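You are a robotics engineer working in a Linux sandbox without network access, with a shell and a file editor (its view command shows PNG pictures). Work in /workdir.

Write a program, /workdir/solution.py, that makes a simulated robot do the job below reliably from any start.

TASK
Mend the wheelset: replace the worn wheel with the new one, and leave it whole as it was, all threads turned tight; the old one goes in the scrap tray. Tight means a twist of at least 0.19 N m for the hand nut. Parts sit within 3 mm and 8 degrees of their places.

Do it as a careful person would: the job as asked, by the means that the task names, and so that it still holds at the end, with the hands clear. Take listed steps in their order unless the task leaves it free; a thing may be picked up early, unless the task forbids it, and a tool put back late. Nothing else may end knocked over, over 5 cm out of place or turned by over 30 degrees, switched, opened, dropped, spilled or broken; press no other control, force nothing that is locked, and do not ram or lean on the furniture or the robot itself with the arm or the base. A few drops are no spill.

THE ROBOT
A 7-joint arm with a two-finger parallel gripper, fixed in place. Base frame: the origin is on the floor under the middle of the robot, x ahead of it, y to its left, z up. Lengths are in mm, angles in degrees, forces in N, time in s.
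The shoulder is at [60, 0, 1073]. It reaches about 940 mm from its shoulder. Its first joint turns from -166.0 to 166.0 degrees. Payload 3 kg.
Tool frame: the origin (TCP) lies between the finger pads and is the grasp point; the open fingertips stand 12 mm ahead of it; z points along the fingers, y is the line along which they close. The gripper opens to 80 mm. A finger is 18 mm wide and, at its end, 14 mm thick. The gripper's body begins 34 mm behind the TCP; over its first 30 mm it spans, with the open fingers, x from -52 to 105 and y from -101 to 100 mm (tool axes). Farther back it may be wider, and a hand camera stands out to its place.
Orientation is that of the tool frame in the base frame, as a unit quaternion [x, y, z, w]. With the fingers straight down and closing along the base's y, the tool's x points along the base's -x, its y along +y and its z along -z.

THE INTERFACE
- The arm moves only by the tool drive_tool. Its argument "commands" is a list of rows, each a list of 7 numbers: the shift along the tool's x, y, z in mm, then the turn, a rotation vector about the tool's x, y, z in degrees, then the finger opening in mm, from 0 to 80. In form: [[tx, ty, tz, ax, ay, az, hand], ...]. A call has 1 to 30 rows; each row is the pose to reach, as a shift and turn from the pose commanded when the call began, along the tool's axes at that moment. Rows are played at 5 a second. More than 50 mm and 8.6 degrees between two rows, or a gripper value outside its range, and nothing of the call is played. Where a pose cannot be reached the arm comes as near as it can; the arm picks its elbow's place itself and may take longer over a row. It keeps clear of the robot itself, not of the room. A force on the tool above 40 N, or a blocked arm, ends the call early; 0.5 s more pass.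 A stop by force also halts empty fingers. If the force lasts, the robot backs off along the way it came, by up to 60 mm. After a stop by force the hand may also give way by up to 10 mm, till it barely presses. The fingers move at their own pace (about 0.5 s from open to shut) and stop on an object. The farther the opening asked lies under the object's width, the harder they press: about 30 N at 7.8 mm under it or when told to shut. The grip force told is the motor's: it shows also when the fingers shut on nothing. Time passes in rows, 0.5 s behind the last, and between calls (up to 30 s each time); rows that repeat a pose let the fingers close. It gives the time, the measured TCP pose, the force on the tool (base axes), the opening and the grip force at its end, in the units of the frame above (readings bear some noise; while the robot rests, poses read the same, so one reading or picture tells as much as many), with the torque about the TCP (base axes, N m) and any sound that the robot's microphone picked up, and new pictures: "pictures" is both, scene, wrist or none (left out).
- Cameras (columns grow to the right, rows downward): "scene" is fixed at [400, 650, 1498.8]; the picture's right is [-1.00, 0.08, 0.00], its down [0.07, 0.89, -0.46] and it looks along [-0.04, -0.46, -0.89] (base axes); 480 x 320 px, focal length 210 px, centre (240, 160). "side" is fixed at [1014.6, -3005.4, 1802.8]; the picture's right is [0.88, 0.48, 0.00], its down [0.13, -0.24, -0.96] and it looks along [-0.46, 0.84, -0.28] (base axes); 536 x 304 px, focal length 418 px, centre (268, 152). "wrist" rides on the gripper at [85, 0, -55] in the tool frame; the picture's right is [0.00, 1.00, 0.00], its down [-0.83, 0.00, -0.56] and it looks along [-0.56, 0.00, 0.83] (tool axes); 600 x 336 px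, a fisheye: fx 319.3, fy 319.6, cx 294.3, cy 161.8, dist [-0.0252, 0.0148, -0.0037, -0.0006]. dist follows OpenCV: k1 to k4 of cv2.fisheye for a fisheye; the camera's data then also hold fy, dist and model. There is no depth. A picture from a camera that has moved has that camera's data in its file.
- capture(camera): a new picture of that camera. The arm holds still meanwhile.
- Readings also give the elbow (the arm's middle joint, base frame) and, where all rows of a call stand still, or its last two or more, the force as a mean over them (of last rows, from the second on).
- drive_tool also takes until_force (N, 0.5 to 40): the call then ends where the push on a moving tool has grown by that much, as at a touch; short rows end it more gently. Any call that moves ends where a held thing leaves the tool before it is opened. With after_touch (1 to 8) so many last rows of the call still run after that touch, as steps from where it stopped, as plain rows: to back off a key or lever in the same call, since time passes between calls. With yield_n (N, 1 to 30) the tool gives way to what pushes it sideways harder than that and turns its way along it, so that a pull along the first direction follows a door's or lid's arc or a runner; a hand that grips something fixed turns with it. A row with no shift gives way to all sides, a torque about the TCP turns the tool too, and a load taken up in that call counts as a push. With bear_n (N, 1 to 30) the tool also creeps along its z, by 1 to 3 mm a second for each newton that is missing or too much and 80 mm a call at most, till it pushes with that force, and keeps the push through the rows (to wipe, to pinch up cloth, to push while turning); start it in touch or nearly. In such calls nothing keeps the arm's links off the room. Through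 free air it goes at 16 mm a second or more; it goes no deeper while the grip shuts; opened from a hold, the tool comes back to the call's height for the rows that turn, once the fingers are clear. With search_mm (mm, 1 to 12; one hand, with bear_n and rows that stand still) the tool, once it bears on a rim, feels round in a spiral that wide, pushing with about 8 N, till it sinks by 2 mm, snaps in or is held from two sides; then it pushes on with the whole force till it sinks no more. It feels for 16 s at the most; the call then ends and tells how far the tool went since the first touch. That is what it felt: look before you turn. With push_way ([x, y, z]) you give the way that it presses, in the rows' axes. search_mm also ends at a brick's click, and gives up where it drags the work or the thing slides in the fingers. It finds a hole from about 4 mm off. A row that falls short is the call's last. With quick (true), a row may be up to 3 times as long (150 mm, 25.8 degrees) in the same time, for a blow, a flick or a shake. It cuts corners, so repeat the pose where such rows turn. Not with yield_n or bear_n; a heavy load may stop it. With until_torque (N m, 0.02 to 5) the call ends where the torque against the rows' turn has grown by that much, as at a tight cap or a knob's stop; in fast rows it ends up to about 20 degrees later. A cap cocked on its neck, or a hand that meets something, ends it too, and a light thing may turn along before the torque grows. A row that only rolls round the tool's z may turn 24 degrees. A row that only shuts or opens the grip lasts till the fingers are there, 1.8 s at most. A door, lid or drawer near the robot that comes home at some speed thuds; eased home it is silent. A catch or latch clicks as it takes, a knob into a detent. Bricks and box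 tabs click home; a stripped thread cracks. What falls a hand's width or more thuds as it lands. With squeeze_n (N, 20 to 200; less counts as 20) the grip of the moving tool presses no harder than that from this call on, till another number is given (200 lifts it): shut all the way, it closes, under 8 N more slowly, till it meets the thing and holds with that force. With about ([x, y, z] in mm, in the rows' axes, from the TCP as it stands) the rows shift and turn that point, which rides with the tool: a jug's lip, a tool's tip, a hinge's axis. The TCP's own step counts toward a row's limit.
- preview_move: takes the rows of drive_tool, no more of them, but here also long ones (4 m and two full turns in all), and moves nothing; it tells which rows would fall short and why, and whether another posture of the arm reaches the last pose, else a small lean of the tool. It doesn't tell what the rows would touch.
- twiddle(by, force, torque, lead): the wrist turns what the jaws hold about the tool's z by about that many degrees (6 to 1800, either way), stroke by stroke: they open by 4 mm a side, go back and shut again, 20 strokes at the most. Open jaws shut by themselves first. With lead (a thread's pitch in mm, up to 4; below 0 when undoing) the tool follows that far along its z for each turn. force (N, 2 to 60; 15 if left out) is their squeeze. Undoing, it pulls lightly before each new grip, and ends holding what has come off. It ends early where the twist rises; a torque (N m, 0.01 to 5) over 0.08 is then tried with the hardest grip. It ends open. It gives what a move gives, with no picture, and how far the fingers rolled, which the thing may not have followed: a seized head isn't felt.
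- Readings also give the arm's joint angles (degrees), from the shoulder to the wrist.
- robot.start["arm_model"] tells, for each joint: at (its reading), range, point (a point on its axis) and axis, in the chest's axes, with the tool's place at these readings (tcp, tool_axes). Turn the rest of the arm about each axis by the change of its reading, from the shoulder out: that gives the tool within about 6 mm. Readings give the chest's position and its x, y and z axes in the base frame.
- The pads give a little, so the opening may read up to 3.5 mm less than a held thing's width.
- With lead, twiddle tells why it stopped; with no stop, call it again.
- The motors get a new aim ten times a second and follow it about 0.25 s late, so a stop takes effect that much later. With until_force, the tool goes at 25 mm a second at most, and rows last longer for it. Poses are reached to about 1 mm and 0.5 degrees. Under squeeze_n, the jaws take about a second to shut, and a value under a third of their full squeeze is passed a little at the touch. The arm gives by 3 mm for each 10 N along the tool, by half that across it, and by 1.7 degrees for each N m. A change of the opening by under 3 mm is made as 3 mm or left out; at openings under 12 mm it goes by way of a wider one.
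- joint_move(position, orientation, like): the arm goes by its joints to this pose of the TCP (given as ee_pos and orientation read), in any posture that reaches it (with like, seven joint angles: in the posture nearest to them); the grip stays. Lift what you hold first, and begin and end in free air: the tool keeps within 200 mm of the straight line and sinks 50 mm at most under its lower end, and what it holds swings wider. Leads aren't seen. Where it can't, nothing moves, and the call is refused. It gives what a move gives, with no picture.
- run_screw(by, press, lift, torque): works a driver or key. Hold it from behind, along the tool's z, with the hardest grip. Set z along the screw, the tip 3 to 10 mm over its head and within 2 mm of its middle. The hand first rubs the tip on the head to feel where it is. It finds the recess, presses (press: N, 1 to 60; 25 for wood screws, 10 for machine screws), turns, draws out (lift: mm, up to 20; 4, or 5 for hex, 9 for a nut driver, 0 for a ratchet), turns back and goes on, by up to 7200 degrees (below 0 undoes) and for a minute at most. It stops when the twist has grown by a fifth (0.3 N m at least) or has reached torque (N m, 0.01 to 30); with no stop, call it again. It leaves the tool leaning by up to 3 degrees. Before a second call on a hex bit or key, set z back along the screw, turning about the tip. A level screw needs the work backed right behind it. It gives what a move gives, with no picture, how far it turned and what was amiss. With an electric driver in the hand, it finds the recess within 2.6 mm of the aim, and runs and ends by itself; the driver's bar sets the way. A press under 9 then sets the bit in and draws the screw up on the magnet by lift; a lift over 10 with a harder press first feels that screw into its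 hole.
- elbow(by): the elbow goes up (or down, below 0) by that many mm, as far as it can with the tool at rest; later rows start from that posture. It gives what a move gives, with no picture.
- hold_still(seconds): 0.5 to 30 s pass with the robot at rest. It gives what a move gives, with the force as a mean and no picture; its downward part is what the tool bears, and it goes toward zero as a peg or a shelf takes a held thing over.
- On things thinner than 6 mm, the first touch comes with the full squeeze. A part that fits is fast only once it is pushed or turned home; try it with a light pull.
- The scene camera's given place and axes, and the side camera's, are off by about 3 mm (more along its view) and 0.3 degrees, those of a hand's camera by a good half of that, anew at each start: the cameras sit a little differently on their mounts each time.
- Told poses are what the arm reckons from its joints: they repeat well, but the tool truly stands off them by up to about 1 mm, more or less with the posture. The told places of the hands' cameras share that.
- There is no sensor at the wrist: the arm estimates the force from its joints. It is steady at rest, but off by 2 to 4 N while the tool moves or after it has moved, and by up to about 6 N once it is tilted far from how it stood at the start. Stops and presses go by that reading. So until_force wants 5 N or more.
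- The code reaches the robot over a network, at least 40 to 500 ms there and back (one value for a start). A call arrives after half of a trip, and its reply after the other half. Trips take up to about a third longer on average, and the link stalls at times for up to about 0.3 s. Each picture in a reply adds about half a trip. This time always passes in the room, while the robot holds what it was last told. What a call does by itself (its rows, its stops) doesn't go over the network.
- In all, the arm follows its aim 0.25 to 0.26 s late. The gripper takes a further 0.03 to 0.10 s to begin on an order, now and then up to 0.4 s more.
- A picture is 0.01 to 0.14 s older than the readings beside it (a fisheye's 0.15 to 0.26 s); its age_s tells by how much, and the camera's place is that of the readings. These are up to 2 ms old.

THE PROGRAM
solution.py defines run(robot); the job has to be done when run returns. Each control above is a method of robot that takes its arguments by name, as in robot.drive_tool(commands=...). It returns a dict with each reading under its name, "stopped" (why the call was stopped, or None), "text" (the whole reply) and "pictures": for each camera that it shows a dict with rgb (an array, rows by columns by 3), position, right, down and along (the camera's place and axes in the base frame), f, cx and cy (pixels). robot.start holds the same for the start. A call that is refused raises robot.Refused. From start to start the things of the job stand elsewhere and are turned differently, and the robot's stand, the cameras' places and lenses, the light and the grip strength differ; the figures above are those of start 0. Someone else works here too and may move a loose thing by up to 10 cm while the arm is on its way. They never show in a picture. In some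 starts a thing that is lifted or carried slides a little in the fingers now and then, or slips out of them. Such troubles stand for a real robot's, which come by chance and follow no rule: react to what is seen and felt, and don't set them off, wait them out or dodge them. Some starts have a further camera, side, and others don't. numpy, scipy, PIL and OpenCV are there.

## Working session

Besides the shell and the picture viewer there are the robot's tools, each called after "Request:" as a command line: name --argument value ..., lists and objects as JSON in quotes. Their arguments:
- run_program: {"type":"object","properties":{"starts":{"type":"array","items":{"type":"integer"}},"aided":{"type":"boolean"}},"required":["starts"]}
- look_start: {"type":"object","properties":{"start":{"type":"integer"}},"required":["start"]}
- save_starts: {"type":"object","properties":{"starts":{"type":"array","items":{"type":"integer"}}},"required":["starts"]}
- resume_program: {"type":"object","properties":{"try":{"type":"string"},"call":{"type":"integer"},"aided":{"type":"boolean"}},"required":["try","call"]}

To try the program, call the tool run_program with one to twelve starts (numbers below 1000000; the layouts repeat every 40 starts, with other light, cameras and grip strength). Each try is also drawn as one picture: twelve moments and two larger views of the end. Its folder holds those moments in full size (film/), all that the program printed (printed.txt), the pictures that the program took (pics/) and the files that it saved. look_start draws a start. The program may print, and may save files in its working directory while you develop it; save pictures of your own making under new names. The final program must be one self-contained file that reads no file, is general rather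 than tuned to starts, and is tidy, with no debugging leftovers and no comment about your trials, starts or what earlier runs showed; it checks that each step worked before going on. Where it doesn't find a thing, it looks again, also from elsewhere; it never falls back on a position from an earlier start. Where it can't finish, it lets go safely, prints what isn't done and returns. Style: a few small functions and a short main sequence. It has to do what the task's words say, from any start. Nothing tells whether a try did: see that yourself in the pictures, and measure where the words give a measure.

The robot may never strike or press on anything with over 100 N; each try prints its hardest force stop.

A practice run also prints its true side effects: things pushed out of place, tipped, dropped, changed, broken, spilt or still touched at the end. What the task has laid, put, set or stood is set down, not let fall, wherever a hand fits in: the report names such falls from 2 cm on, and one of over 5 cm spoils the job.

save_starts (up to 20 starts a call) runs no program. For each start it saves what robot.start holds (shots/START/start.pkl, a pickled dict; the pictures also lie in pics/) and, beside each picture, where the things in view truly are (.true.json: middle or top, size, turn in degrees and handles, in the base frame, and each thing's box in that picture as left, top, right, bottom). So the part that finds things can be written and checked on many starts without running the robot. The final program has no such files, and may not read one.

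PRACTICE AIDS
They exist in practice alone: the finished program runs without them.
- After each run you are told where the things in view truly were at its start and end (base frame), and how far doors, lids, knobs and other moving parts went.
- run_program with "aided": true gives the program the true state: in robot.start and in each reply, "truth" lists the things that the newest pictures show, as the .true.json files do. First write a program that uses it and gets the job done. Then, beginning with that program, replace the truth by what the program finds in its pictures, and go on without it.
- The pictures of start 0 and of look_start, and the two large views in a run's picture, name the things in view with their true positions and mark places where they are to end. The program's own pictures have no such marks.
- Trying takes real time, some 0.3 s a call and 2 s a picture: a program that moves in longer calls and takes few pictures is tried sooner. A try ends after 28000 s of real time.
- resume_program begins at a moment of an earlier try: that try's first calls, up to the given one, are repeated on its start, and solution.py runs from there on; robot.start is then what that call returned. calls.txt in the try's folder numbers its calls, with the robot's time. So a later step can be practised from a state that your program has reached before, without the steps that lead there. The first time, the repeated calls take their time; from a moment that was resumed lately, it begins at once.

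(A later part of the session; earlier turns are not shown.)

View /workdir/runs/011_start0/film.png

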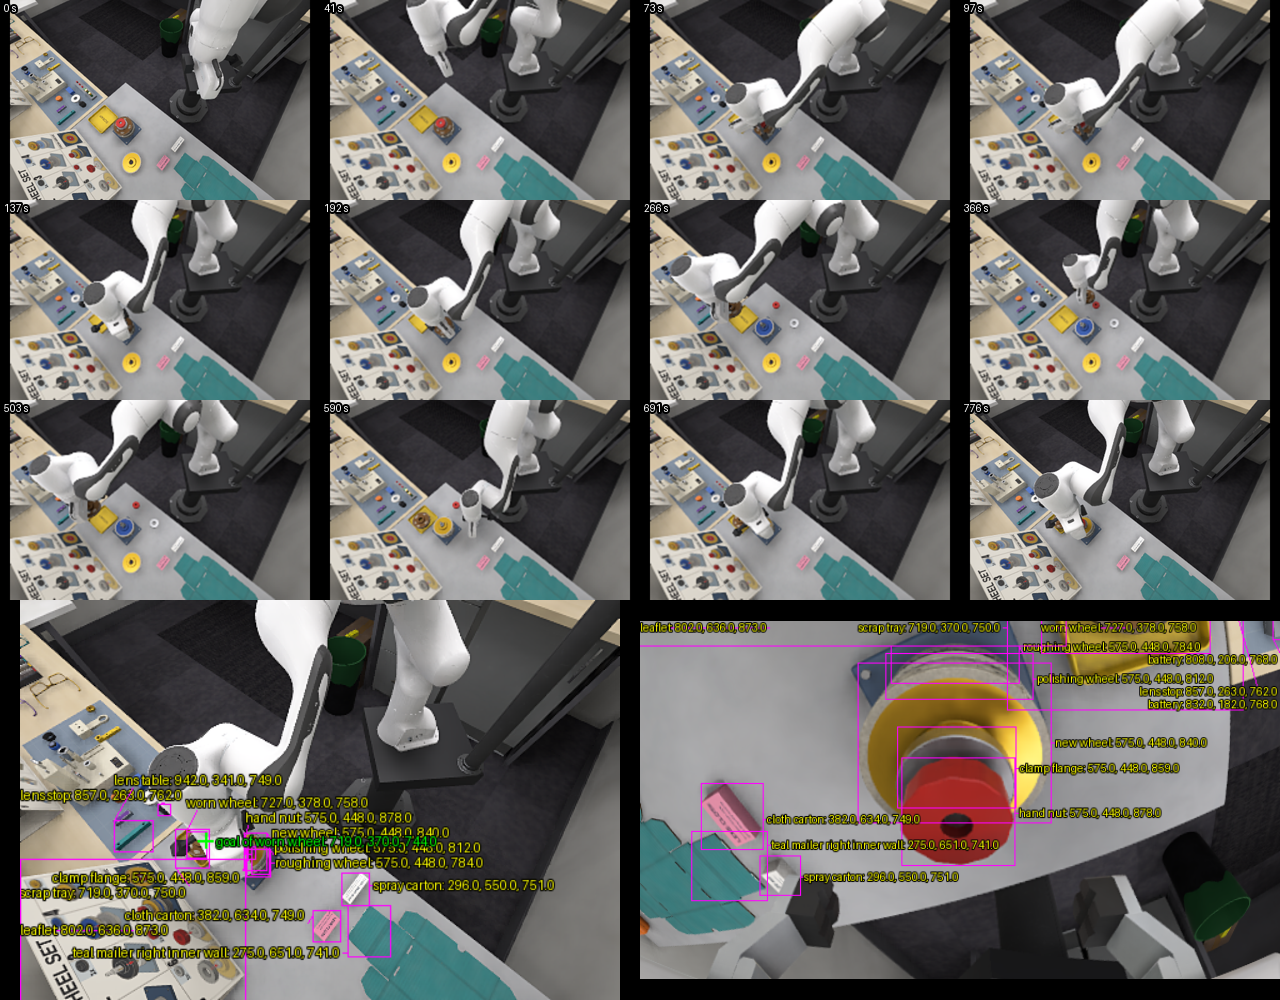

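```bash
cd /workdir && grep -v ' #' runs/011_start0/log.txt | cut -c1-230
```

```text
 >> find_spindle
 >> spot_spindles
   -> spot_spindles [array([576., 444., 740.])]
   4.1   MEASURE hand nut  [0.77] [574.92 447.03 865.48] tilt 0.0 x -0.0 TRUE [575.0, 448.0, 878.0] tilt 0 key -135.0 ERR [-0.09 -0.97 -0.52] 0.0
   4.1 >> spot_spindles
   4.1   -> spot_spindles [array([576., 447., 740.])]
   7.6   MEASURE hand nut  [0.79, 0.78] [574.32 447.07 865.53] tilt 0.0 x 0.0 TRUE [575.0, 448.0, 878.0] tilt 0 key -135.0 ERR [-0.68 -0.93 -0.47] 0.0
   9.8   MEASURE hand nut  [0.8] [574.48 447.43 865.36] tilt 0.0 x 0.0 TRUE [575.0, 448.0, 878.0] tilt 0 key -135.0 ERR [-0.51 -0.57 -0.64] 0.0
  21.2   MEASURE hand nut  [0.91] [577.04 447.   865.38] tilt 0.2 x -0.0 TRUE [575.0, 448.0, 878.0] tilt 0 key -135.0 ERR [ 2.07 -0.99 -0.62] 0.2
  25.1   MEASURE hand nut  [0.8, 0.81] [575.46 445.99 865.48] tilt 0.0 x 0.0 TRUE [575.0, 448.0, 878.0] tilt 0 key -135.0 ERR [ 0.47 -2.02 -0.52] 0.0
  29.1   MEASURE hand nut  [0.87] [574.15 447.5  865.38] tilt 0.1 x -0.0 TRUE [575.0, 448.0, 878.0] tilt 0 key -135.0 ERR [-0.87 -0.51 -0.62] 0.1
  32.9   MEASURE hand nut  [0.94] [575.96 448.65 865.51] tilt 0.3 x 0.0 TRUE [575.0, 448.0, 878.0] tilt 0 key -135.0 ERR [ 0.96  0.71 -0.49] 0.3
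  32.9   FOOT [575.65 447.28 740.6 ] shift [-1.14 -0.83 -1.16]
  42.4 >> take hand nut
  43.3 >> locate hand nut
  46.6   MEASURE hand nut  [0.79, 0.8, 0.38, 0.2] [575.61 447.32 866.73] tilt 0.9 x 0.0 TRUE [575.0, 448.0, 878.0] tilt 0 key -135.0 ERR [ 0.8  -0.68  0.72] 0.9
  46.6 >> plan_grip hand nut
  46.6   PLAN [575.65 447.28 883.73] swing 0 tilt 0.0
  50.0   MEASURE hand nut  [0.81] [575.46 446.95 866.84] tilt 1.4 x -0.0 TRUE [575.0, 448.0, 878.0] tilt 0 key -135.0 ERR [ 0.72 -0.89  0.83] 1.4
  51.0   MEASURE hand nut  [0.81] [575.41 446.88 866.85] tilt 1.4 x -0.0 TRUE [575.0, 448.0, 878.0] tilt 0 key -135.0 ERR [ 0.66 -0.96  0.85] 1.4
  54.9   MEASURE hand nut  [0.88] [575.99 447.52 866.43] tilt 0.5 x -0.0 TRUE [575.0, 448.0, 878.0] tilt 0 key -135.0 ERR [ 0.88 -0.51  0.43] 0.5
  57.4 >> unscrew
 160.3 >> draw_off
 163.0 >> check_hold
 163.9   MEASURE hand nut held [0.92] [576.99 447.44 917.11] tilt 0.6 x -153.7 TRUE [577.0, 448.0, 929.0] tilt 0 key 137.0 ERR [ 0.1  -0.5   0.11] 0.6
 163.9   HOLD [ 0.97  0.79 18.6 ] axis [0.8  0.04] yaw 180.0
 163.9 >> park
 163.9 >> plan_put
 163.9   PLAN [522.12 297.33 759.18] swing 2 tilt 0.8
 172.4 >> set_down
 178.1 >> take clamp flange
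 179.0 >> locate clamp flange
 183.9   MEASURE clamp flange  [0.88] [576.8  447.79 852.92] tilt 1.7 x -0.0 TRUE [575.0, 448.0, 859.0] tilt 0 key -135.0 ERR [ 1.68 -0.34 -0.08] 1.7
 183.9 >> plan_grip clamp flange
 183.9   PLAN [575.65 447.28 865.72] swing 0 tilt 0.0
 188.0   MEASURE clamp flange  [0.89] [576.28 447.73 853.53] tilt 1.5 x -0.0 TRUE [575.0, 448.0, 859.0] tilt 0 key -135.0 ERR [ 1.19 -0.4   0.52] 1.5
 189.0   MEASURE clamp flange  [0.89] [576.24 447.7  853.56] tilt 1.4 x -0.0 TRUE [575.0, 448.0, 859.0] tilt 0 key -135.0 ERR [ 1.16 -0.42  0.56] 1.4
 192.9   MEASURE clamp flange  [0.85] [576.47 447.98 853.28] tilt 1.5 x -0.0 TRUE [575.0, 448.0, 859.0] tilt 0 key -135.0 ERR [ 1.38 -0.15  0.28] 1.5
 195.4 >> draw_off
 199.3 >> check_hold
 200.3   MEASURE clamp flange held [0.7, 0.72, 0.72, 0.72, 0.33, 0.71, 0.34] [576.82 448.01 923.62] tilt 0.9 x 40.9 TRUE [575.0, 448.0, 929.0] tilt 0 key -135.0 ERR [ 1.78 -0.08  0.62] 0.9
 200.3   HOLD [-0.91 -1.27 12.28] axis [ 0.9  -0.44] yaw 180.0
 200.3 >> park
 200.3 >> plan_put
 200.3   PLAN [416.68 420.24 752.88] swing -5 tilt 1.0
 205.9 >> set_down
 216.7 >> spot_tray
 216.7   -> spot_tray [718.15 367.28 740.6 ]
 216.7 >> take worn wheel
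 220.0 >> locate worn wheel
 221.7   MEASURE worn wheel  [0.77, 0.77, 0.77, 0.76, 0.51, 0.17, 0.22, 0.12, 0.18, 0.16, 0.1, 0.07] [577.4  448.91 828.39] tilt 5.5 x -0.1 TRUE [575.0, 448.0, 840.0] tilt 0 key -135.0 ERR [1.4  0.02 2.33] 5.5
 221.7 >> plan_grip worn wheel
 221.7   PLAN [575.65 447.28 856.89] swing 0 tilt 0.0
 226.7   MEASURE worn wheel  [0.77, 0.78, 0.75, 0.29, 0.15, 0.16, 0.2, 0.14, 0.19, 0.28, 0.22, 0.28] [577.19 448.53 827.34] tilt 4.2 x -0.1 TRUE [575.0, 448.0, 840.0] tilt 0 key -135.0 ERR [ 1.44 -0.16  1.3 ] 4.2
 228.3   MEASURE worn wheel  [0.78, 0.77, 0.79, 0.27, 0.13, 0.22, 0.12, 0.14, 0.17, 0.28, 0.25, 0.26] [576.97 448.68 827.46] tilt 4.3 x -0.1 TRUE [575.0, 448.0, 840.0] tilt 0 key -135.0 ERR [ 1.31 -0.14  1.42] 4.3
 232.7   MEASURE worn wheel  [0.91] [576.04 447.55 825.81] tilt 0.2 x -0.0 TRUE [575.0, 448.0, 840.0] tilt 0 key -135.0 ERR [ 0.99 -0.49 -0.19] 0.2
 235.2 >> draw_off
 240.0 >> check_hold
 241.0   MEASURE worn wheel held [0.85] [576.97 446.06 906.67] tilt 0.2 x 41.1 TRUE [576.0, 446.0, 920.0] tilt 0 key -135.0 ERR [0.97 0.01 0.67] 0.2
 241.0   HOLD [-0.3  -0.98 29.23] axis [ 0.12 -0.13] yaw 180.0
 241.0 >> scrap
 241.0 >> plan_put
 241.0   PLAN [717.73 368.28 773.83] swing -19 tilt 0.2
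 247.5 >> spot_tray
 247.5   -> spot_tray [725.65 374.78 740.6 ]
 247.5 >> plan_put
 247.5   PLAN [725.15 375.74 773.83] swing -14 tilt 0.2
 255.7 >> spot_tray
 255.7   -> spot_tray [718.15 367.28 740.6 ]
 255.7 >> plan_put
 255.7   PLAN [717.73 368.28 773.83] swing -19 tilt 0.2
 263.7 >> spot_tray
 263.7   -> spot_tray [725.65 374.78 740.6 ]
 263.7 PRINT trying again: the scrap tray does not stay where it was seen
 263.7 >> let_go
 263.7 >> park
 263.7 >> plan_put
 263.7   PLAN [435.32 530.81 769.83] swing -50 tilt 0.2
 272.7 >> set_down
 281.5 >> take worn wheel
 282.3 >> locate worn wheel
 285.2   MEASURE worn wheel  [0.96] [436.49 530.2  741.25] tilt 0.2 x -0.0 TRUE [435.0, 530.0, 754.0] tilt 0 key -170.0 ERR [1.54 0.2  1.25] 0.2
 285.2 >> plan_grip worn wheel
 285.2   PLAN [436.56 530.21 769.75] swing -50 tilt 0.0
 292.5   MEASURE worn wheel  [] None TRUE [353.0, 489.0, 754.0] tilt 0 key -173.0
 293.5   MEASURE worn wheel  [] None TRUE [353.0, 489.0, 754.0] tilt 0 key -173.0
 293.5 >> locate worn wheel
 298.5   MEASURE worn wheel  [] None TRUE [353.0, 489.0, 754.0] tilt 0 key -173.0
 300.9   MEASURE worn wheel  [] None TRUE [353.0, 489.0, 754.0] tilt 0 key -173.0
 305.1   MEASURE worn wheel  [0.78] [351.56 490.11 743.32] tilt 5.6 x 0.0 TRUE [353.0, 489.0, 754.0] tilt 0 key -173.0 ERR [-0.07  1.07  3.25] 5.6
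 305.1 >> plan_grip worn wheel
 305.1   PLAN [353.47 490.05 771.73] swing 35 tilt 0.0
 312.2   MEASURE worn wheel  [0.73] [353.85 490.76 741.05] tilt 3.5 x 0.0 TRUE [353.0, 489.0, 754.0] tilt 0 key -173.0 ERR [0.87 0.89 1.03] 3.5
 313.3   MEASURE worn wheel  [0.71] [353.91 490.8  740.95] tilt 3.6 x -0.0 TRUE [353.0, 489.0, 754.0] tilt 0 key -173.0 ERR [0.9  0.91 0.92] 3.6
 317.2   MEASURE worn wheel  [0.74] [353.91 488.92 740.48] tilt 0.2 x -0.0 TRUE [353.0, 489.0, 754.0] tilt 0 key -173.0 ERR [ 0.89 -0.13  0.48] 0.2
 324.2 >> check_hold
 325.2   MEASURE worn wheel held [0.75, 0.76, 0.44, 0.74, 0.3, 0.77, 0.13] [356.53 491.04 907.77] tilt 2.3 x 93.6 TRUE [356.0, 490.0, 921.0] tilt 0 key -173.0 ERR [0.58 0.48 0.76] 2.3
 325.2   HOLD [ 0.25 -1.12 28.03] axis [ 2.46 -0.05] yaw -180.0
 325.2 >> scrap
 325.2 >> plan_put
 325.2   PLAN [726.76 376.26 772.59] swing -14 tilt 2.5
 333.4 >> spot_tray
 333.4   -> spot_tray [730.65 379.78 740.6 ]
 334.8 >> set_down
 336.2 PRINT trying again: the worn wheel did not come to stand at its place
 336.2 >> let_go
 336.2 >> park
 336.2 >> plan_put
 336.2   PLAN [582.1  228.42 768.59] swing -24 tilt 2.5
 343.9 >> set_down
 353.4 >> take worn wheel
 354.1 >> locate worn wheel
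 356.4   MEASURE worn wheel  [0.88] [581.99 227.64 740.56] tilt 0.2 x -0.0 TRUE [581.0, 228.0, 754.0] tilt 0 key 94.0 ERR [ 0.96 -0.37  0.56] 0.2
 356.4 >> plan_grip worn wheel
 356.4   PLAN [581.94 227.62 769.06] swing -25 tilt 0.0
 363.4   MEASURE worn wheel  [0.96] [581.83 227.48 740.83] tilt 0.0 x -0.0 TRUE [581.0, 228.0, 754.0] tilt 0 key 94.0 ERR [ 0.83 -0.52  0.83] 0.0
 364.4   MEASURE worn wheel  [0.96] [581.81 227.41 740.76] tilt 0.0 x 0.0 TRUE [581.0, 228.0, 754.0] tilt 0 key 94.0 ERR [ 0.82 -0.59  0.76] 0.0
 368.4   MEASURE worn wheel  [0.93] [581.48 227.45 740.74] tilt 0.0 x 0.0 TRUE [581.0, 228.0, 754.0] tilt 0 key 94.0 ERR [ 0.47 -0.55  0.74] 0.0
 375.2 >> check_hold
 376.1   MEASURE worn wheel held [0.92] [582.97 226.61 902.23] tilt 3.9 x -1.7 TRUE [581.0, 227.0, 915.0] tilt 1 key 101.0 ERR [ 1.03 -0.41  1.2 ] 2.9
 376.1   HOLD [-1.45 -0.52 33.27] axis [ 3.96 -0.08] yaw -180.0
 376.1 >> scrap
 376.1 >> plan_put
 376.1   PLAN [731.26 380.61 777.89] swing -10 tilt 4.0
 382.9 >> spot_tray
 382.9   -> spot_tray [730.65 379.78 740.6 ]
 384.2 >> set_down
 387.1 PRINT trying again: the worn wheel did not come to stand at its place
 387.1 >> let_go
 387.1 >> park
 387.1 >> plan_put
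 387.1   PLAN [464.18 524.76 773.89] swing -87 tilt 4.0
 395.4 >> set_down
 404.5 >> take worn wheel
 405.3 >> locate worn wheel
 409.2   MEASURE worn wheel  [0.96] [464.57 525.79 740.67] tilt 0.1 x 0.0 TRUE [463.0, 526.0, 754.0] tilt 0 key 69.0 ERR [ 1.58 -0.22  0.67] 0.1
 409.2 >> plan_grip worn wheel
 409.2   PLAN [464.58 525.77 769.17] swing -70 tilt 0.0
 416.7   MEASURE worn wheel  [0.74] [465.25 524.93 740.83] tilt 2.3 x 0.0 TRUE [463.0, 526.0, 754.0] tilt 0 key 69.0 ERR [ 1.71 -0.86  0.82] 2.3
 417.8   MEASURE worn wheel  [0.89] [464.45 525.26 740.73] tilt 0.4 x 0.0 TRUE [463.0, 526.0, 754.0] tilt 0 key 69.0 ERR [ 1.36 -0.73  0.72] 0.4
 421.2   MEASURE worn wheel  [0.83] [465.07 524.99 740.76] tilt 2.0 x 0.0 TRUE [463.0, 526.0, 754.0] tilt 0 key 69.0 ERR [ 1.62 -0.81  0.75] 2.0
 426.4 PRINT trying again: the worn wheel slipped out of the fingers
 426.4 >> let_go
 429.8 >> take worn wheel
 431.1 >> locate worn wheel
 434.4   MEASURE worn wheel  [0.97] [465.22 528.91 741.1 ] tilt 0.2 x -0.0 TRUE [464.0, 529.0, 754.0] tilt 0 key 69.0 ERR [ 1.25 -0.06  1.1 ] 0.2
 434.4 >> plan_grip worn wheel
 434.4   PLAN [465.26 528.95 769.6 ] swing -70 tilt 0.0
 442.1   MEASURE worn wheel  [0.88] [465.26 528.54 740.62] tilt 0.2 x 0.0 TRUE [464.0, 529.0, 754.0] tilt 0 key 69.0 ERR [ 1.2  -0.45  0.62] 0.2
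 443.1   MEASURE worn wheel  [0.88] [465.33 528.52 740.55] tilt 0.4 x 0.0 TRUE [464.0, 529.0, 754.0] tilt 0 key 69.0 ERR [ 1.25 -0.46  0.55] 0.4
 447.0   MEASURE worn wheel  [0.84] [465.68 528.41 740.62] tilt 2.1 x 0.0 TRUE [464.0, 529.0, 754.0] tilt 0 key 69.0 ERR [ 1.21 -0.36  0.61] 2.1
 453.8 >> check_hold
 454.8   MEASURE worn wheel held [0.94] [464.28 528.48 908.02] tilt 0.3 x -17.4 TRUE [463.0, 529.0, 921.0] tilt 0 key 69.0 ERR [ 1.23 -0.48  1.02] 0.3
 454.8   HOLD [ 0.76  0.12 28.19] axis [0.7  0.04] yaw -180.0
 454.8 >> scrap
 454.8 >> plan_put
 454.8   PLAN [730.99 378.72 772.78] swing -94 tilt 0.7
 462.4 >> spot_tray
 462.4   -> spot_tray [718.15 372.28 740.6 ]
 462.4 >> plan_put
 462.4   PLAN [717.81 373.35 772.78] swing 85 tilt 0.7
 474.5 >> spot_tray
 474.5   -> spot_tray [720.65 369.78 740.6 ]
 475.8 >> set_down
 478.5 PRINT trying again: the worn wheel did not come to stand at its place
 478.5 >> let_go
 478.5 >> park
 478.5 PRINT while letting go: there is no free place for the worn wheel
 478.5 >> park
 478.5 PRINT while letting go: there is no free place for the worn wheel
 478.5 >> park
 478.5 PRINT while letting go: there is no free place for the worn wheel
 478.5 >> take worn wheel
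 479.7 >> locate worn wheel
 485.6   MEASURE worn wheel  [0.96] [722.67 367.84 744.78] tilt 0.2 x -0.0 TRUE [721.0, 368.0, 758.0] tilt 0 key -156.0 ERR [ 1.72 -0.13  0.78] 0.2
 485.6 >> plan_grip worn wheel
 485.6   PLAN [722.73 367.88 773.28] swing -20 tilt 0.0
 491.9   MEASURE worn wheel  [0.97] [722.49 367.8  744.94] tilt 0.2 x -0.0 TRUE [721.0, 368.0, 758.0] tilt 0 key -156.0 ERR [ 1.51 -0.16  0.94] 0.2
 492.9   MEASURE worn wheel  [0.96] [722.35 367.79 744.95] tilt 0.2 x -0.0 TRUE [721.0, 368.0, 758.0] tilt 0 key -156.0 ERR [ 1.39 -0.18  0.95] 0.2
 496.3   MEASURE worn wheel  [0.95] [722.36 367.82 744.68] tilt 0.2 x -0.0 TRUE [721.0, 368.0, 758.0] tilt 0 key -156.0 ERR [ 1.38 -0.14  0.68] 0.2
 503.3 >> check_hold
 504.3   MEASURE worn wheel held [0.92] [722.08 367.17 907.4 ] tilt 0.1 x 8.8 TRUE [721.0, 367.0, 921.0] tilt 0 key -156.0 ERR [1.09 0.15 0.4 ] 0.1
 504.3   HOLD [ 0.16 -0.53 28.6 ] axis [-0.16  0.16] yaw 180.0
 504.3 >> scrap
 504.3 >> plan_put
 504.3   PLAN [720.65 370.24 773.2 ] swing -19 tilt 0.2
 509.8 >> spot_tray
 509.8   -> spot_tray [728.15 377.28 740.6 ]
 509.8 >> plan_put
 509.8   PLAN [728.11 377.74 773.2 ] swing -14 tilt 0.2
 517.6 >> spot_tray
 517.6   -> spot_tray [728.15 377.28 740.6 ]
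 518.8 >> set_down
 524.3 >> is_scrapped
 528.4 >> spot_tray
 528.4   -> spot_tray [720.65 369.78 740.6 ]
 528.4   -> is_scrapped True
 528.4 >> find_key
 532.5   MEASURE polishing wheel  [0.93] [576.29 447.57 798.16] tilt 0.1 x -135.3 TRUE [575.0, 448.0, 812.0] tilt 0 key -135.0 ERR [ 1.27 -0.44  0.16] 0.1 KEYERR -0.3
 534.3   MEASURE polishing wheel  [0.9] [576.28 447.41 798.25] tilt 0.2 x -135.0 TRUE [575.0, 448.0, 812.0] tilt 0 key -135.0 ERR [ 1.25 -0.63  0.25] 0.2 KEYERR 0.0
 534.3   KEY -134.95180148739368
 534.3 >> take new wheel
 535.3 >> locate new wheel
 538.0   MEASURE new wheel  [0.3, 0.26, 0.29, 0.07, 0.09, 0.15, 0.16, 0.15, 0.14, 0.13, 0.09, 0.13] None TRUE [544.0, 620.0, 754.0] tilt 0 key -78.0
 538.0   MEASURE new wheel  [0.96] [546.44 619.82 740.3 ] tilt 0.2 x -78.0 TRUE [544.0, 620.0, 754.0] tilt 0 key -78.0 ERR [ 2.46 -0.22  0.3 ] 0.2 KEYERR -0.0
 538.0 >> plan_grip new wheel
 538.0   PLAN [546.47 619.76 768.8 ] swing -45 tilt 0.0
 545.1   MEASURE new wheel  [0.94] [545.6  619.49 740.32] tilt 0.1 x -77.1 TRUE [544.0, 620.0, 754.0] tilt 0 key -78.0 ERR [ 1.61 -0.49  0.32] 0.1 KEYERR 0.9
 546.2   MEASURE new wheel  [0.96] [545.65 619.48 740.37] tilt 0.1 x -77.1 TRUE [544.0, 620.0, 754.0] tilt 0 key -78.0 ERR [ 1.64 -0.5   0.37] 0.1 KEYERR 0.9
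 550.1   MEASURE new wheel  [0.87] [545.33 619.29 740.21] tilt 0.1 x -76.6 TRUE [544.0, 620.0, 754.0] tilt 0 key -78.0 ERR [ 1.33 -0.69  0.21] 0.1 KEYERR 1.4
 556.9 >> check_hold
 557.9   MEASURE new wheel held [0.95] [545.11 619.13 907.4 ] tilt 0.2 x -78.1 TRUE [544.0, 620.0, 921.0] tilt 0 key -78.0 ERR [ 1.09 -0.84  0.4 ] 0.2 KEYERR -0.1
 557.9   HOLD [ 0.4  -0.47 28.11] axis [0.19 0.05] yaw -95.1
 557.9 >> slide_on
 560.8 >> check_hold
 561.8   MEASURE new wheel held [0.93] [576.47 447.29 893.44] tilt 0.4 x -135.3 TRUE [576.0, 448.0, 907.0] tilt 0 key -135.0 ERR [ 0.37 -0.75  0.44] 0.4 KEYERR -0.3
 561.8   HOLD [ 0.2   0.68 28.47] axis [ 0.08 -0.02] yaw -95.0
 569.8 >> check_seated new wheel
 573.7   MEASURE new wheel  [1.0] [575.94 447.51 825.8 ] tilt 0.2 x -133.2 TRUE [575.0, 448.0, 840.0] tilt 0 key -134.0 ERR [ 0.93 -0.46 -0.2 ] 0.2 KEYERR 0.8
 573.7 >> take clamp flange
 574.5 >> locate clamp flange
 579.8   MEASURE clamp flange  [0.8, 0.29, 0.4] [420.37 422.76 734.99] tilt 7.5 x -0.2 TRUE [417.0, 420.0, 746.0] tilt 0 key -128.0 ERR [ 2.89  2.14 -5.06] 7.5
 579.8 >> plan_grip clamp flange
 579.8   PLAN [420.07 422.37 747.76] swing -55 tilt 0.0
 587.3   MEASURE clamp flange  [0.7] [418.48 419.41 739.91] tilt 1.7 x -0.0 TRUE [417.0, 420.0, 746.0] tilt 0 key -128.0 ERR [ 1.3  -0.6  -0.09] 1.7
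 588.4   MEASURE clamp flange  [0.65] [418.4  419.3  740.02] tilt 1.5 x -0.0 TRUE [417.0, 420.0, 746.0] tilt 0 key -128.0 ERR [ 1.25 -0.7   0.02] 1.5
 592.2   MEASURE clamp flange  [0.73] [418.   419.43 740.19] tilt 1.3 x 0.0 TRUE [417.0, 420.0, 746.0] tilt 0 key -128.0 ERR [ 0.87 -0.55  0.19] 1.3
 599.2 >> check_hold
 600.2   MEASURE clamp flange held [0.77, 0.74, 0.76, 0.73, 0.36, 0.74, 0.36] [416.8  419.46 923.59] tilt 0.8 x -5.6 TRUE [416.0, 420.0, 928.0] tilt 0 key -129.0 ERR [ 0.74 -0.61  1.59] 0.8
 600.2   HOLD [ 1.38 -0.23 12.21] axis [ 0.47 -0.92] yaw 180.0
 600.2 >> slide_on
 603.4 >> check_hold
 604.4   MEASURE clamp flange held [0.77, 0.77, 0.79, 0.77, 0.37, 0.76, 0.38] [575.89 446.22 893.34] tilt 0.2 x 41.1 TRUE [574.0, 447.0, 899.0] tilt 1 key -83.0 ERR [ 1.88 -0.8   0.34] -0.8
 604.4   HOLD [ 1.69 -1.44 12.69] axis [ 0.73 -0.73] yaw -180.0
 615.9 >> check_seated clamp flange
 619.0   MEASURE clamp flange  [0.79, 0.82] [576.19 448.13 853.28] tilt 1.3 x -135.0 TRUE [575.0, 448.0, 859.0] tilt 0 key -83.0 ERR [1.11 0.02 0.27] 1.3
 619.0 >> take hand nut
 619.8 >> locate hand nut
 623.7   MEASURE hand nut  [0.9] [523.27 297.11 740.54] tilt 0.8 x -0.0 TRUE [522.0, 297.0, 752.0] tilt 0 key -35.0 ERR [ 1.17 -0.01  0.54] 0.8
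 623.7 >> plan_grip hand nut
 623.7   PLAN [523.2  297.03 757.54] swing 5 tilt 0.0
 629.2   MEASURE hand nut  [0.89] [522.31 296.9  740.44] tilt 0.8 x -0.0 TRUE [522.0, 297.0, 752.0] tilt 0 key -35.0 ERR [ 0.48 -0.07  0.44] 0.8
 630.2   MEASURE hand nut  [0.89] [522.3  296.95 740.42] tilt 1.0 x -0.0 TRUE [522.0, 297.0, 752.0] tilt 0 key -35.0 ERR [ 0.5  -0.04  0.41] 1.0
 634.1   MEASURE hand nut  [0.88] [522.64 296.9  740.24] tilt 0.5 x -0.0 TRUE [522.0, 297.0, 752.0] tilt 0 key -35.0 ERR [ 0.55 -0.16  0.24] 0.5
 641.3 >> check_hold
 642.3   MEASURE hand nut held [0.89] [523.11 296.16 918.57] tilt 0.6 x 37.3 TRUE [522.0, 296.0, 930.0] tilt 0 key -35.0 ERR [1.02 0.06 0.57] 0.6
 642.3   HOLD [ 0.1  -0.95 17.03] axis [0.45 0.08] yaw 180.0
 642.3 >> screw_on
 642.3 >> slide_on
 648.5 >> check_hold
 649.4   MEASURE hand nut held [0.9] [576.41 446.9  892.47] tilt 0.3 x -144.1 TRUE [576.0, 448.0, 904.0] tilt 1 key 143.0 ERR [ 0.38 -1.06  0.47] -0.7
 649.4   HOLD [ 0.88  0.64 17.54] axis [0.57 0.14] yaw 180.0
 762.5 >> is_tight
 770.2   -> is_tight True
 770.2 >> check_seated hand nut
 773.3   MEASURE hand nut  [0.92] [575.59 447.54 866.65] tilt 0.4 x -135.0 TRUE [575.0, 448.0, 878.0] tilt 0 key 148.0 ERR [ 0.54 -0.52  0.65] 0.4
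 773.3 PRINT the wheel set is mended
 773.3 >> let_go
```

```bash
cd /workdir && awk '($1>=55 && $1<=85) || ($1>=140 && $1<=180) || ($1>=330 && $1<=352) || ($1>=380 && $1<=390) || ($1>=420 && $1<=430) || ($1>=472 && $1<=482) || ($1>=516 && $1<=525)' runs/011_start0/log.txt | cut -c1-300
```

```text
  55.9 #34 rows 2 {'until_force': 6} p [575.9, 447.5, 883.9] sw 0.2 tilt 0.3 F [0.3, 0.4, -0.3] Tz 0.02 w 61.1 g 0.0 j [ 57  37 -18  94  14  50  -8] 
  57.4 #35 rows 1 {'squeeze_n': 200} p [575.5, 448.1, 884.2] sw 0.1 tilt 0.3 F [0.9, 2.9, -0.4] Tz -0.03 w 43.6 g 30.5 j [ 57  37 -18  95  14  50  -8] 
  57.4 >> unscrew
  58.1 #36 rows 1 {} p [575.5, 448.1, 884.2] sw 0.1 tilt 0.3 F [3.3, 4.9, -7.8] Tz -0.04 w 43.6 g 29.6 j [ 57  37 -18  95  14  50  -8] 
  58.9 #37 rows 1 {} p [575.5, 448.1, 884.2] sw 0.1 tilt 0.1 F [0.9, 2.9, -0.4] Tz -0.04 w 43.6 g 29.7 j [ 57  37 -18  95  14  50  -8] 
  59.9 #38 rows 1 {'squeeze_n': 200} p [575.4, 447.4, 884.2] sw 0.2 tilt 0.1 F [0.2, 0.5, -1.0] Tz -0.03 w 56.8 g 0.1 j [ 57  37 -18  95  14  50  -8] 
  61.6 #39 rows 5 {} p [575.9, 447.8, 883.9] sw -105.1 tilt 0.5 F [1.4, 0.2, 0.3] Tz 0.03 w 56.8 g 0.2 j [ 72  43 -37  93  30  54  87] 
  62.4 #40 rows 1 {} p [574.8, 446.3, 884.0] sw -105.0 tilt 0.4 F [0.2, -0.1, -0.1] Tz 0.01 w 56.8 g 0.1 j [ 72  42 -37  94  31  53  87] 
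  63.9 #41 rows 1 {'squeeze_n': 200} p [575.1, 446.6, 884.7] sw -105.0 tilt 0.6 F [3.4, 0.3, -0.2] Tz -0.11 w 43.6 g 29.6 j [ 72  42 -37  94  31  53  87] 
  67.0 #42 rows 13 {} p [573.6, 447.2, 886.1] sw 165.3 tilt 0.3 F [-2.8, -0.3, 1.1] Tz 0.01 w 43.6 g 30.0 j [  31   35   10   95   -8   49 -160] 
  67.8 #43 rows 1 {} p [573.6, 447.2, 886.1] sw 165.1 tilt 0.3 F [-2.1, 0.9, -6.2] Tz 0.04 w 43.6 g 29.9 j [  31   35   10   95   -8   49 -160] 
  68.6 #44 rows 1 {} p [573.6, 447.2, 886.1] sw 165.1 tilt 0.3 F [-5.9, 1.0, 0.4] Tz 0.0 w 43.6 g 30.5 j [  31   35   10   95   -8   49 -160] 
  70.0 #45 rows 1 {'squeeze_n': 200} p [573.6, 447.2, 886.1] sw 165.1 tilt 0.3 F [0.8, 0.2, 0.1] Tz 0.05 w 56.8 g 0.1 j [  31   35   10   95   -8   49 -160] 
  73.1 #46 rows 13 {} p [575.2, 446.5, 886.2] sw -105.5 tilt 0.5 F [0.0, 0.9, 0.0] Tz 0.02 w 56.8 g 0.0 j [ 71  41 -36  95  29  52  88] 
  73.9 #47 rows 1 {} p [576.0, 447.6, 885.7] sw -104.5 tilt 0.3 F [0.5, -0.2, 0.1] Tz 0.01 w 56.8 g 0.0 j [ 70  42 -35  93  29  53  87] 
  75.3 #48 rows 1 {'squeeze_n': 200} p [574.8, 447.5, 885.6] sw -104.6 tilt 0.4 F [-2.6, -1.7, 0.9] Tz 0.04 w 41.6 g 30.1 j [ 70  42 -35  94  29  54  87] 
  78.5 #49 rows 13 {} p [574.4, 447.5, 887.0] sw 165.9 tilt 0.2 F [-2.5, -0.6, -1.2] Tz 0.01 w 41.6 g 29.7 j [  30   35   12   95   -9   49 -160] 
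  79.3 #50 rows 1 {} p [574.4, 447.5, 887.0] sw 165.5 tilt 0.1 F [-1.7, 0.4, -9.2] Tz 0.05 w 41.6 g 29.6 j [  30   35   12   95   -9   49 -160] 
  80.0 #51 rows 1 {} p [574.4, 447.5, 887.0] sw 165.5 tilt 0.1 F [-5.1, -2.4, -1.8] Tz 0.06 w 41.6 g 29.5 j [  30   36   12   95   -9   49 -160] 
  81.8 #52 rows 1 {'squeeze_n': 200} p [574.5, 447.6, 887.2] sw 165.3 tilt 0.1 F [0.1, -0.6, -1.2] Tz 0.03 w 56.8 g 0.0 j [  30   35   12   95   -9   49 -159] 
  85.0 #53 rows 13 {} p [576.4, 447.2, 886.9] sw -105.3 tilt 0.3 F [0.6, -1.1, -0.2] Tz 0.04 w 56.8 g 0.1 j [ 70  41 -35  94  28  53  88] 
 142.4 #88 rows 13 {} p [574.9, 448.0, 893.7] sw -105.2 tilt 0.5 F [0.5, 0.3, 0.0] Tz 0.0 w 56.8 g 0.2 j [ 66  39 -31  94  24  53  91] 
 143.2 #89 rows 1 {} p [575.4, 446.6, 894.2] sw -104.7 tilt 0.3 F [-0.3, 0.7, -0.1] Tz -0.02 w 56.8 g 0.1 j [ 67  39 -31  94  23  52  90] 
 144.6 #90 rows 1 {'squeeze_n': 200} p [575.2, 446.9, 894.1] sw -104.5 tilt 0.2 F [-3.2, -0.1, 0.6] Tz -0.03 w 41.6 g 30.1 j [ 66  39 -30  94  24  52  90] 
 148.0 #91 rows 13 {} p [574.5, 447.3, 895.4] sw 165.5 tilt 0.1 F [-5.8, -0.2, 1.5] Tz -0.07 w 41.6 g 29.9 j [  26   35   16   95  -12   50 -158] 
 148.7 #92 rows 1 {} p [574.5, 447.1, 897.8] sw 165.5 tilt 0.1 F [-6.1, 0.6, -0.6] Tz -0.11 w 41.6 g 29.3 j [  26   35   16   95  -12   51 -158] 
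 149.5 #93 rows 1 {} p [574.5, 447.2, 895.6] sw 165.5 tilt 0.0 F [-5.3, 1.1, 0.5] Tz -0.05 w 41.6 g 29.8 j [  26   35   16   95  -12   50 -158] 
 150.9 #94 rows 1 {'squeeze_n': 200} p [574.5, 447.1, 895.6] sw 165.5 tilt 0.0 F [-0.7, 0.3, 0.3] Tz -0.05 w 56.8 g 0.1 j [  26   35   16   95  -12   50 -158] 
 154.0 #95 rows 13 {} p [575.7, 446.4, 895.1] sw -105.4 tilt 0.0 F [-0.8, -0.2, -0.7] Tz 0.03 w 56.8 g 0.1 j [ 67  39 -31  94  24  53  91] 
 154.8 #96 rows 1 {} p [575.5, 447.4, 895.7] sw -105.0 tilt 0.2 F [-1.3, 0.4, 0.0] Tz 0.02 w 56.8 g 0.1 j [ 67  39 -31  94  24  53  91] 
 156.3 #97 rows 1 {'squeeze_n': 200} p [575.3, 447.1, 895.6] sw -105.0 tilt 0.2 F [-1.3, 0.4, -0.2] Tz 0.03 w 43.6 g 29.9 j [ 67  39 -31  94  24  53  91] 
 159.5 #98 rows 13 {} p [574.4, 447.3, 896.3] sw 165.8 tilt 0.1 F [-2.0, 0.8, -0.1] Tz -0.03 w 43.6 g 30.3 j [  25   35   18   95  -13   50 -157] 
 160.3 #99 rows 1 {} p [574.5, 447.4, 900.7] sw 165.5 tilt 0.1 F [-3.7, 0.7, -0.4] Tz -0.04 w 43.6 g 30.0 j [  25   35   18   95  -13   51 -157] 
 160.3 >> draw_off
 161.2 #100 rows 2 {'until_force': 15} p [575.4, 447.1, 908.6] sw 165.4 tilt 0.2 F [0.2, 0.6, -1.3] Tz -0.04 w 43.6 g 30.1 j [  25   34   18   95  -13   52 -157] 
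 162.2 #101 rows 2 {} p [575.9, 447.3, 935.2] sw 165.4 tilt 0.2 F [-0.6, 0.2, 0.5] Tz -0.09 w 43.6 g 29.8 j [  24   32   19   94  -12   54 -157] 
 163.0 #102 rows 1 {} p [575.7, 447.7, 935.8] sw 165.4 tilt 0.2 F [-0.7, 0.0, 0.6] Tz -0.06 w 43.6 g 29.6 j [  24   32   19   94  -12   54 -157] 
 163.0 >> check_hold
 163.9 #103 rows 2 {'pictures': 'wrist'} p [575.7, 447.7, 935.7] sw 165.4 tilt 0.2 F [-0.7, 0.0, 0.5] Tz -0.08 w 43.6 g 30.1 j [  24   32   19   94  -12   54 -157] 
 163.9   MEASURE hand nut held [0.92] [576.99 447.44 917.11] tilt 0.6 x -153.7 TRUE [577.0, 448.0, 929.0] tilt 0 key 137.0 ERR [ 0.1  -0.5   0.11] 0.6
 163.9   HOLD [ 0.97  0.79 18.6 ] axis [0.8  0.04] yaw 180.0
 163.9 >> park
 163.9 >> plan_put
 163.9   PLAN [522.12 297.33 759.18] swing 2 tilt 0.8
 168.8 #104 rows 21 {} p [521.5, 297.2, 935.8] sw 2.4 tilt 0.9 F [-0.1, 0.7, 0.2] Tz 0.11 w 43.6 g 30.1 j [ 38  11  -5 125   1  44  -3] 
 170.8 #105 rows 7 {} p [522.5, 297.8, 814.0] sw 1.9 tilt 0.6 F [-0.1, 0.5, 0.1] Tz 0.04 w 43.6 g 30.4 j [ 39  25  -5 126   5  28  -5] 
 172.4 #106 rows 5 {'until_force': 10} p [521.8, 297.5, 789.1] sw 2.4 tilt 0.7 F [-0.6, 0.4, -0.4] Tz 0.06 w 43.6 g 29.8 j [ 38  29  -5 125   6  26  -6] 
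 172.4 >> set_down
 173.9 #107 rows 5 {'until_force': 7} p [521.9, 296.7, 767.1] sw 2.5 tilt 0.7 F [0.4, 0.9, 0.0] Tz 0.07 w 43.6 g 30.0 j [ 37  32  -4 124   6  23  -7] 
 175.9 #108 rows 8 {'until_force': 7} p [522.6, 297.8, 759.0] sw 1.9 tilt 1.0 F [0.3, -0.6, 1.0] Tz 0.14 w 43.6 g 30.1 j [ 38  33  -4 124   6  23  -6] ['stopped in row 7: the force on the tool changed by as much as was asked; the commanded pose now lies on the ro']
 176.9 #109 rows 1 {'squeeze_n': 200} p [521.7, 297.8, 759.0] sw 1.9 tilt 1.0 F [1.0, -0.6, 0.3] Tz 0.14 w 60.4 g 0.1 j [ 38  33  -4 124   6  23  -6] 
 178.1 #110 rows 3 {} p [522.0, 297.5, 789.2] sw 1.9 tilt 1.0 F [0.1, -0.4, -0.2] Tz 0.08 w 60.4 g 0.1 j [ 38  29  -5 125   5  26  -5] 
 178.1 >> take clamp flange
 179.0 #111 rows 1 {'squeeze_n': 200} p [522.1, 297.6, 789.1] sw 1.9 tilt 1.0 F [0.1, -0.3, -0.4] Tz 0.08 w 79.9 g 0.0 j [ 38  29  -5 125   5  26  -5] 
 179.0 >> locate clamp flange
 330.7 #209 rows 6 {} p [727.8, 376.2, 829.0] sw -14.8 tilt 2.6 F [0.5, -0.2, -2.4] Tz 0.03 w 45.5 g 30.1 j [33 59 -7 60  7 62 11] 
 332.5 #210 rows 6 {'until_force': 10} p [726.5, 376.3, 801.7] sw -14.3 tilt 2.3 F [-0.3, 0.1, -3.9] Tz 0.05 w 45.5 g 30.4 j [33 62 -6 60  7 60 11] 
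 333.4 #211 rows 2 {'pictures': 'wrist'} p [726.4, 376.5, 801.8] sw -14.3 tilt 2.3 F [-0.4, 0.1, -3.9] Tz 0.05 w 45.5 g 29.7 j [33 62 -6 60  7 60 11] 
 333.4 >> spot_tray
 333.4   -> spot_tray [730.65 379.78 740.6 ]
 334.8 #212 rows 1 {} p [731.6, 381.6, 798.1] sw -14.9 tilt 2.5 F [-0.4, 0.0, -3.6] Tz -0.03 w 45.5 g 29.6 j [33 64 -6 56  7 61 11] 
 334.8 >> set_down
 336.2 #213 rows 4 {'until_force': 7} p [732.0, 381.3, 787.1] sw -14.4 tilt 2.4 F [-0.9, -0.3, -2.1] Tz -0.06 w 45.5 g 29.8 j [33 66 -6 55  7 61 11] ['stopped in row 4: the force on the tool changed by as much as was asked; the commanded pose now lies on the ro']
 336.2 PRINT trying again: the worn wheel did not come to stand at its place
 336.2 >> let_go
 336.2 >> park
 336.2 >> plan_put
 336.2   PLAN [582.1  228.42 768.59] swing -24 tilt 2.5
 338.4 #214 rows 8 {} p [731.7, 381.2, 934.6] sw -14.4 tilt 2.5 F [0.2, 0.1, -3.4] Tz 0.05 w 45.5 g 30.3 j [33 53 -6 55  6 73 12] 
 340.6 #215 rows 8 {} p [581.5, 227.8, 936.6] sw -23.5 tilt 2.3 F [0.5, 0.2, -3.1] Tz 0.09 w 45.5 g 30.0 j [ 34  14 -11 120   5  47  19] 
 342.4 #216 rows 6 {} p [582.0, 228.9, 823.2] sw -23.7 tilt 2.7 F [0.2, 0.2, -2.6] Tz 0.13 w 45.5 g 29.9 j [ 34  27 -10 120  10  35  16] 
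 343.9 #217 rows 5 {'until_force': 10} p [581.9, 228.4, 798.6] sw -23.6 tilt 2.8 F [-0.7, -0.2, -3.3] Tz 0.12 w 45.5 g 30.2 j [ 33  30  -9 120  11  32  15] 
 343.9 >> set_down
 345.5 #218 rows 5 {'until_force': 7} p [582.9, 228.8, 776.3] sw -23.6 tilt 2.3 F [0.1, 0.2, -3.6] Tz 0.07 w 45.5 g 29.6 j [ 33  33  -8 119  12  29  14] 
 347.5 #219 rows 8 {'until_force': 7} p [582.3, 227.9, 769.2] sw -23.6 tilt 2.3 F [0.3, 0.3, -3.7] Tz 0.01 w 45.5 g 29.5 j [ 32  34  -8 119  12  28  14] ['stopped in row 7: the force on the tool changed by as much as was asked; the commanded pose now lies on the ro']
 348.5 #220 rows 1 {'squeeze_n': 200} p [582.4, 228.0, 769.3] sw -23.6 tilt 2.3 F [0.3, 0.0, -0.4] Tz 0.02 w 63.7 g 0.0 j [ 32  34  -8 119  12  28  14] 
 349.7 #221 rows 3 {} p [581.9, 228.5, 798.8] sw -23.6 tilt 2.3 F [0.2, 0.1, -1.3] Tz -0.04 w 63.7 g 0.1 j [ 33  30  -9 120  11  31  15] 
 350.6 #222 rows 1 {'squeeze_n': 200} p [582.0, 228.5, 798.8] sw -23.6 tilt 2.4 F [0.0, -0.1, -0.9] Tz -0.07 w 78.5 g 0.0 j [ 33  30  -9 120  10  32  16] 
 380.4 #243 rows 6 {} p [731.4, 380.8, 832.5] sw -9.5 tilt 3.6 F [0.1, 1.0, -2.8] Tz -0.03 w 45.2 g 28.4 j [31 62 -4 55  4 66  7] 
 381.9 #244 rows 5 {'until_force': 10} p [730.7, 380.4, 807.8] sw -9.5 tilt 4.2 F [-0.1, -0.9, -3.9] Tz 0.06 w 45.2 g 28.3 j [31 65 -4 53  4 65  7] 
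 382.9 #245 rows 2 {'pictures': 'wrist'} p [730.7, 380.5, 807.5] sw -9.5 tilt 4.2 F [-0.1, -0.9, -4.0] Tz 0.07 w 45.2 g 28.1 j [31 65 -4 53  4 65  7] 
 382.9 >> spot_tray
 382.9   -> spot_tray [730.65 379.78 740.6 ]
 384.2 #246 rows 1 {} p [731.4, 380.7, 803.0] sw -9.5 tilt 4.2 F [0.1, -0.3, -3.8] Tz 0.02 w 45.2 g 28.5 j [31 66 -4 52  4 65  7] 
 384.2 >> set_down
 385.8 #247 rows 4 {'until_force': 7} p [731.1, 380.6, 787.0] sw -9.5 tilt 3.7 F [-1.2, -0.9, 1.6] Tz 0.08 w 44.9 g 28.0 j [31 67 -3 52  4 63  7] 
 387.1 #248 rows 9 {'until_force': 7} p [731.3, 380.7, 786.9] sw -9.5 tilt 3.8 F [-0.8, -1.0, -1.0] Tz 0.06 w 44.9 g 28.0 j [31 67 -3 52  5 63  7] ['stopped in row 3: the force on the tool changed by as much as was asked; the commanded pose now lies on the ro']
 387.1 PRINT trying again: the worn wheel did not come to stand at its place
 387.1 >> let_go
 387.1 >> park
 387.1 >> plan_put
 387.1   PLAN [464.18 524.76 773.89] swing -87 tilt 4.0
 389.3 #249 rows 8 {} p [731.2, 381.4, 936.1] sw -9.6 tilt 3.8 F [-0.3, -0.3, -4.8] Tz 0.02 w 44.9 g 28.5 j [31 55 -3 52  4 76  7] 
 420.2 #269 rows 5 {'until_force': 7} p [464.9, 526.1, 773.8] sw -70.2 tilt 0.4 F [-0.9, -0.2, 0.7] Tz 0.14 w 64.0 g 0.1 j [56 44 -4 99  5 36 67] 
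 421.2 #270 rows 2 {'pictures': 'wrist'} p [464.9, 525.9, 773.7] sw -70.2 tilt 0.4 F [-1.0, -0.3, 0.7] Tz 0.14 w 64.0 g 0.0 j [56 44 -4 99  5 36 67] 
 421.2   MEASURE worn wheel  [0.83] [465.07 524.99 740.76] tilt 2.0 x 0.0 TRUE [463.0, 526.0, 754.0] tilt 0 key 69.0 ERR [ 1.62 -0.81  0.75] 2.0
 422.5 #271 rows 3 {'until_force': 6} p [464.2, 525.2, 768.7] sw -69.8 tilt 0.2 F [-0.8, -0.6, 0.4] Tz 0.06 w 64.0 g 0.0 j [56 45 -4 98  5 36 66] 
 423.9 #272 rows 1 {'squeeze_n': 200} p [464.2, 525.0, 768.7] sw -69.8 tilt 0.3 F [-0.5, -0.5, 0.4] Tz 0.06 w 45.5 g 30.2 j [56 45 -4 98  5 36 66] 
 425.3 #273 rows 4 {} p [464.2, 525.4, 784.0] sw -69.8 tilt 0.3 F [0.2, -0.4, -4.6] Tz 0.03 w 45.5 g 29.7 j [56 43 -4 99  5 37 66] 
 426.4 #274 rows 8 {} p [464.5, 525.5, 853.1] sw -69.8 tilt 0.1 F [0.1, 0.9, -0.1] Tz 0.06 w 0.0 g 23.7 j [ 57  35  -5 100   4  43  67] ['stopped in row 4: the held thing left the tool; the commanded pose is now the measured one']
 426.4 PRINT trying again: the worn wheel slipped out of the fingers
 426.4 >> let_go
 427.4 #275 rows 1 {'squeeze_n': 200} p [464.1, 525.1, 852.7] sw -69.8 tilt 0.3 F [0.1, 0.3, 0.6] Tz 0.05 w 14.9 g 0.1 j [ 57  35  -5 100   4  43  67] 
 429.0 #276 rows 5 {} p [463.8, 524.5, 935.9] sw -69.8 tilt 0.3 F [0.2, -0.3, -0.3] Tz 0.04 w 14.9 g 0.1 j [57 28 -5 99  3 52 67] 
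 429.8 #277 rows 1 {} p [465.0, 525.9, 936.0] sw -69.8 tilt 0.3 F [0.2, -0.3, -0.1] Tz 0.05 w 14.9 g 0.0 j [57 28 -5 99  3 52 67] 
 429.8 >> take worn wheel
 473.6 #302 rows 6 {'until_force': 10} p [717.9, 373.0, 803.4] sw 85.6 tilt 0.8 F [0.2, -0.7, -2.3] Tz 0.12 w 45.5 g 29.9 j [ 21  58  11  68 -13  54 -79] 
 474.5 #303 rows 2 {'pictures': 'wrist'} p [717.8, 372.9, 802.9] sw 85.6 tilt 0.8 F [0.3, -0.8, -2.4] Tz 0.12 w 45.5 g 29.7 j [ 21  58  11  68 -13  54 -79] 
 474.5 >> spot_tray
 474.5   -> spot_tray [720.65 369.78 740.6 ]
 475.8 #304 rows 1 {} p [720.0, 371.3, 797.3] sw 85.8 tilt 0.7 F [-0.4, -0.7, -2.8] Tz 0.03 w 45.5 g 29.7 j [ 21  59  11  67 -13  54 -79] 
 475.8 >> set_down
 477.1 #305 rows 4 {'until_force': 7} p [720.4, 370.4, 781.5] sw 85.4 tilt 0.7 F [0.0, 0.3, -2.5] Tz 0.11 w 45.5 g 29.3 j [ 21  61  11  67 -13  53 -79] 
 478.5 #306 rows 9 {'until_force': 7} p [720.9, 370.6, 781.5] sw 85.5 tilt 0.8 F [-0.3, 0.2, -1.5] Tz 0.15 w 45.5 g 29.5 j [ 21  61  11  67 -13  53 -79] ['stopped in row 4: the force on the tool changed by as much as was asked; the commanded pose now lies on the ro']
 478.5 PRINT trying again: the worn wheel did not come to stand at its place
 478.5 >> let_go
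 478.5 >> park
 478.5 PRINT while letting go: there is no free place for the worn wheel
 478.5 >> park
 478.5 PRINT while letting go: there is no free place for the worn wheel
 478.5 >> park
 478.5 PRINT while letting go: there is no free place for the worn wheel
 478.5 >> take worn wheel
 479.7 #307 rows 1 {'squeeze_n': 200} p [720.2, 370.7, 781.6] sw 85.4 tilt 0.8 F [0.2, 0.4, 0.5] Tz 0.12 w 79.9 g 0.1 j [ 21  61  11  67 -13  53 -79] 
 479.7 >> locate worn wheel
 481.8 #308 rows 8 {} p [720.0, 370.2, 935.1] sw 85.5 tilt 0.7 F [-0.5, 0.3, -1.3] Tz 0.07 w 79.9 g 0.1 j [ 20  47  13  68 -11  65 -79] 
 516.7 #332 rows 5 {'until_force': 10} p [728.0, 378.5, 803.6] sw -14.5 tilt 0.3 F [-0.8, -0.3, -3.5] Tz 0.09 w 45.5 g 29.8 j [30 60 -1 64  1 55 13] 
 517.6 #333 rows 2 {'pictures': 'wrist'} p [727.9, 378.5, 803.7] sw -14.5 tilt 0.3 F [-0.7, -0.3, -3.3] Tz 0.1 w 45.5 g 30.3 j [30 60 -1 64  1 55 13] 
 517.6 >> spot_tray
 517.6   -> spot_tray [728.15 377.28 740.6 ]
 518.8 #334 rows 1 {} p [727.9, 377.6, 798.3] sw -14.4 tilt 0.3 F [0.2, -0.5, -2.5] Tz 0.14 w 45.5 g 29.8 j [30 60 -1 64  1 55 13] 
 518.8 >> set_down
 520.1 #335 rows 4 {'until_force': 7} p [728.4, 377.4, 781.0] sw -14.9 tilt 0.6 F [-0.4, -0.6, -2.8] Tz -0.04 w 45.5 g 29.0 j [30 62 -1 63  2 53 13] 
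 522.2 #336 rows 8 {'until_force': 7} p [728.0, 378.1, 773.2] sw -14.4 tilt 0.3 F [-1.4, -1.2, -1.9] Tz 0.0 w 45.5 g 30.3 j [30 63 -1 62  2 53 13] ['stopped in row 8: the force on the tool changed by as much as was asked; the commanded pose now lies on the ro']
 523.1 #337 rows 1 {'squeeze_n': 200} p [728.0, 378.2, 773.4] sw -14.5 tilt 0.3 F [-0.9, -0.8, -0.1] Tz -0.03 w 63.7 g 0.0 j [30 63 -1 62  2 53 13] 
 524.3 #338 rows 3 {} p [727.8, 377.6, 803.4] sw -14.4 tilt 0.3 F [-0.6, -0.5, 0.2] Tz 0.03 w 63.7 g 0.1 j [30 60 -1 64  1 55 13] 
 524.3 >> is_scrapped
```

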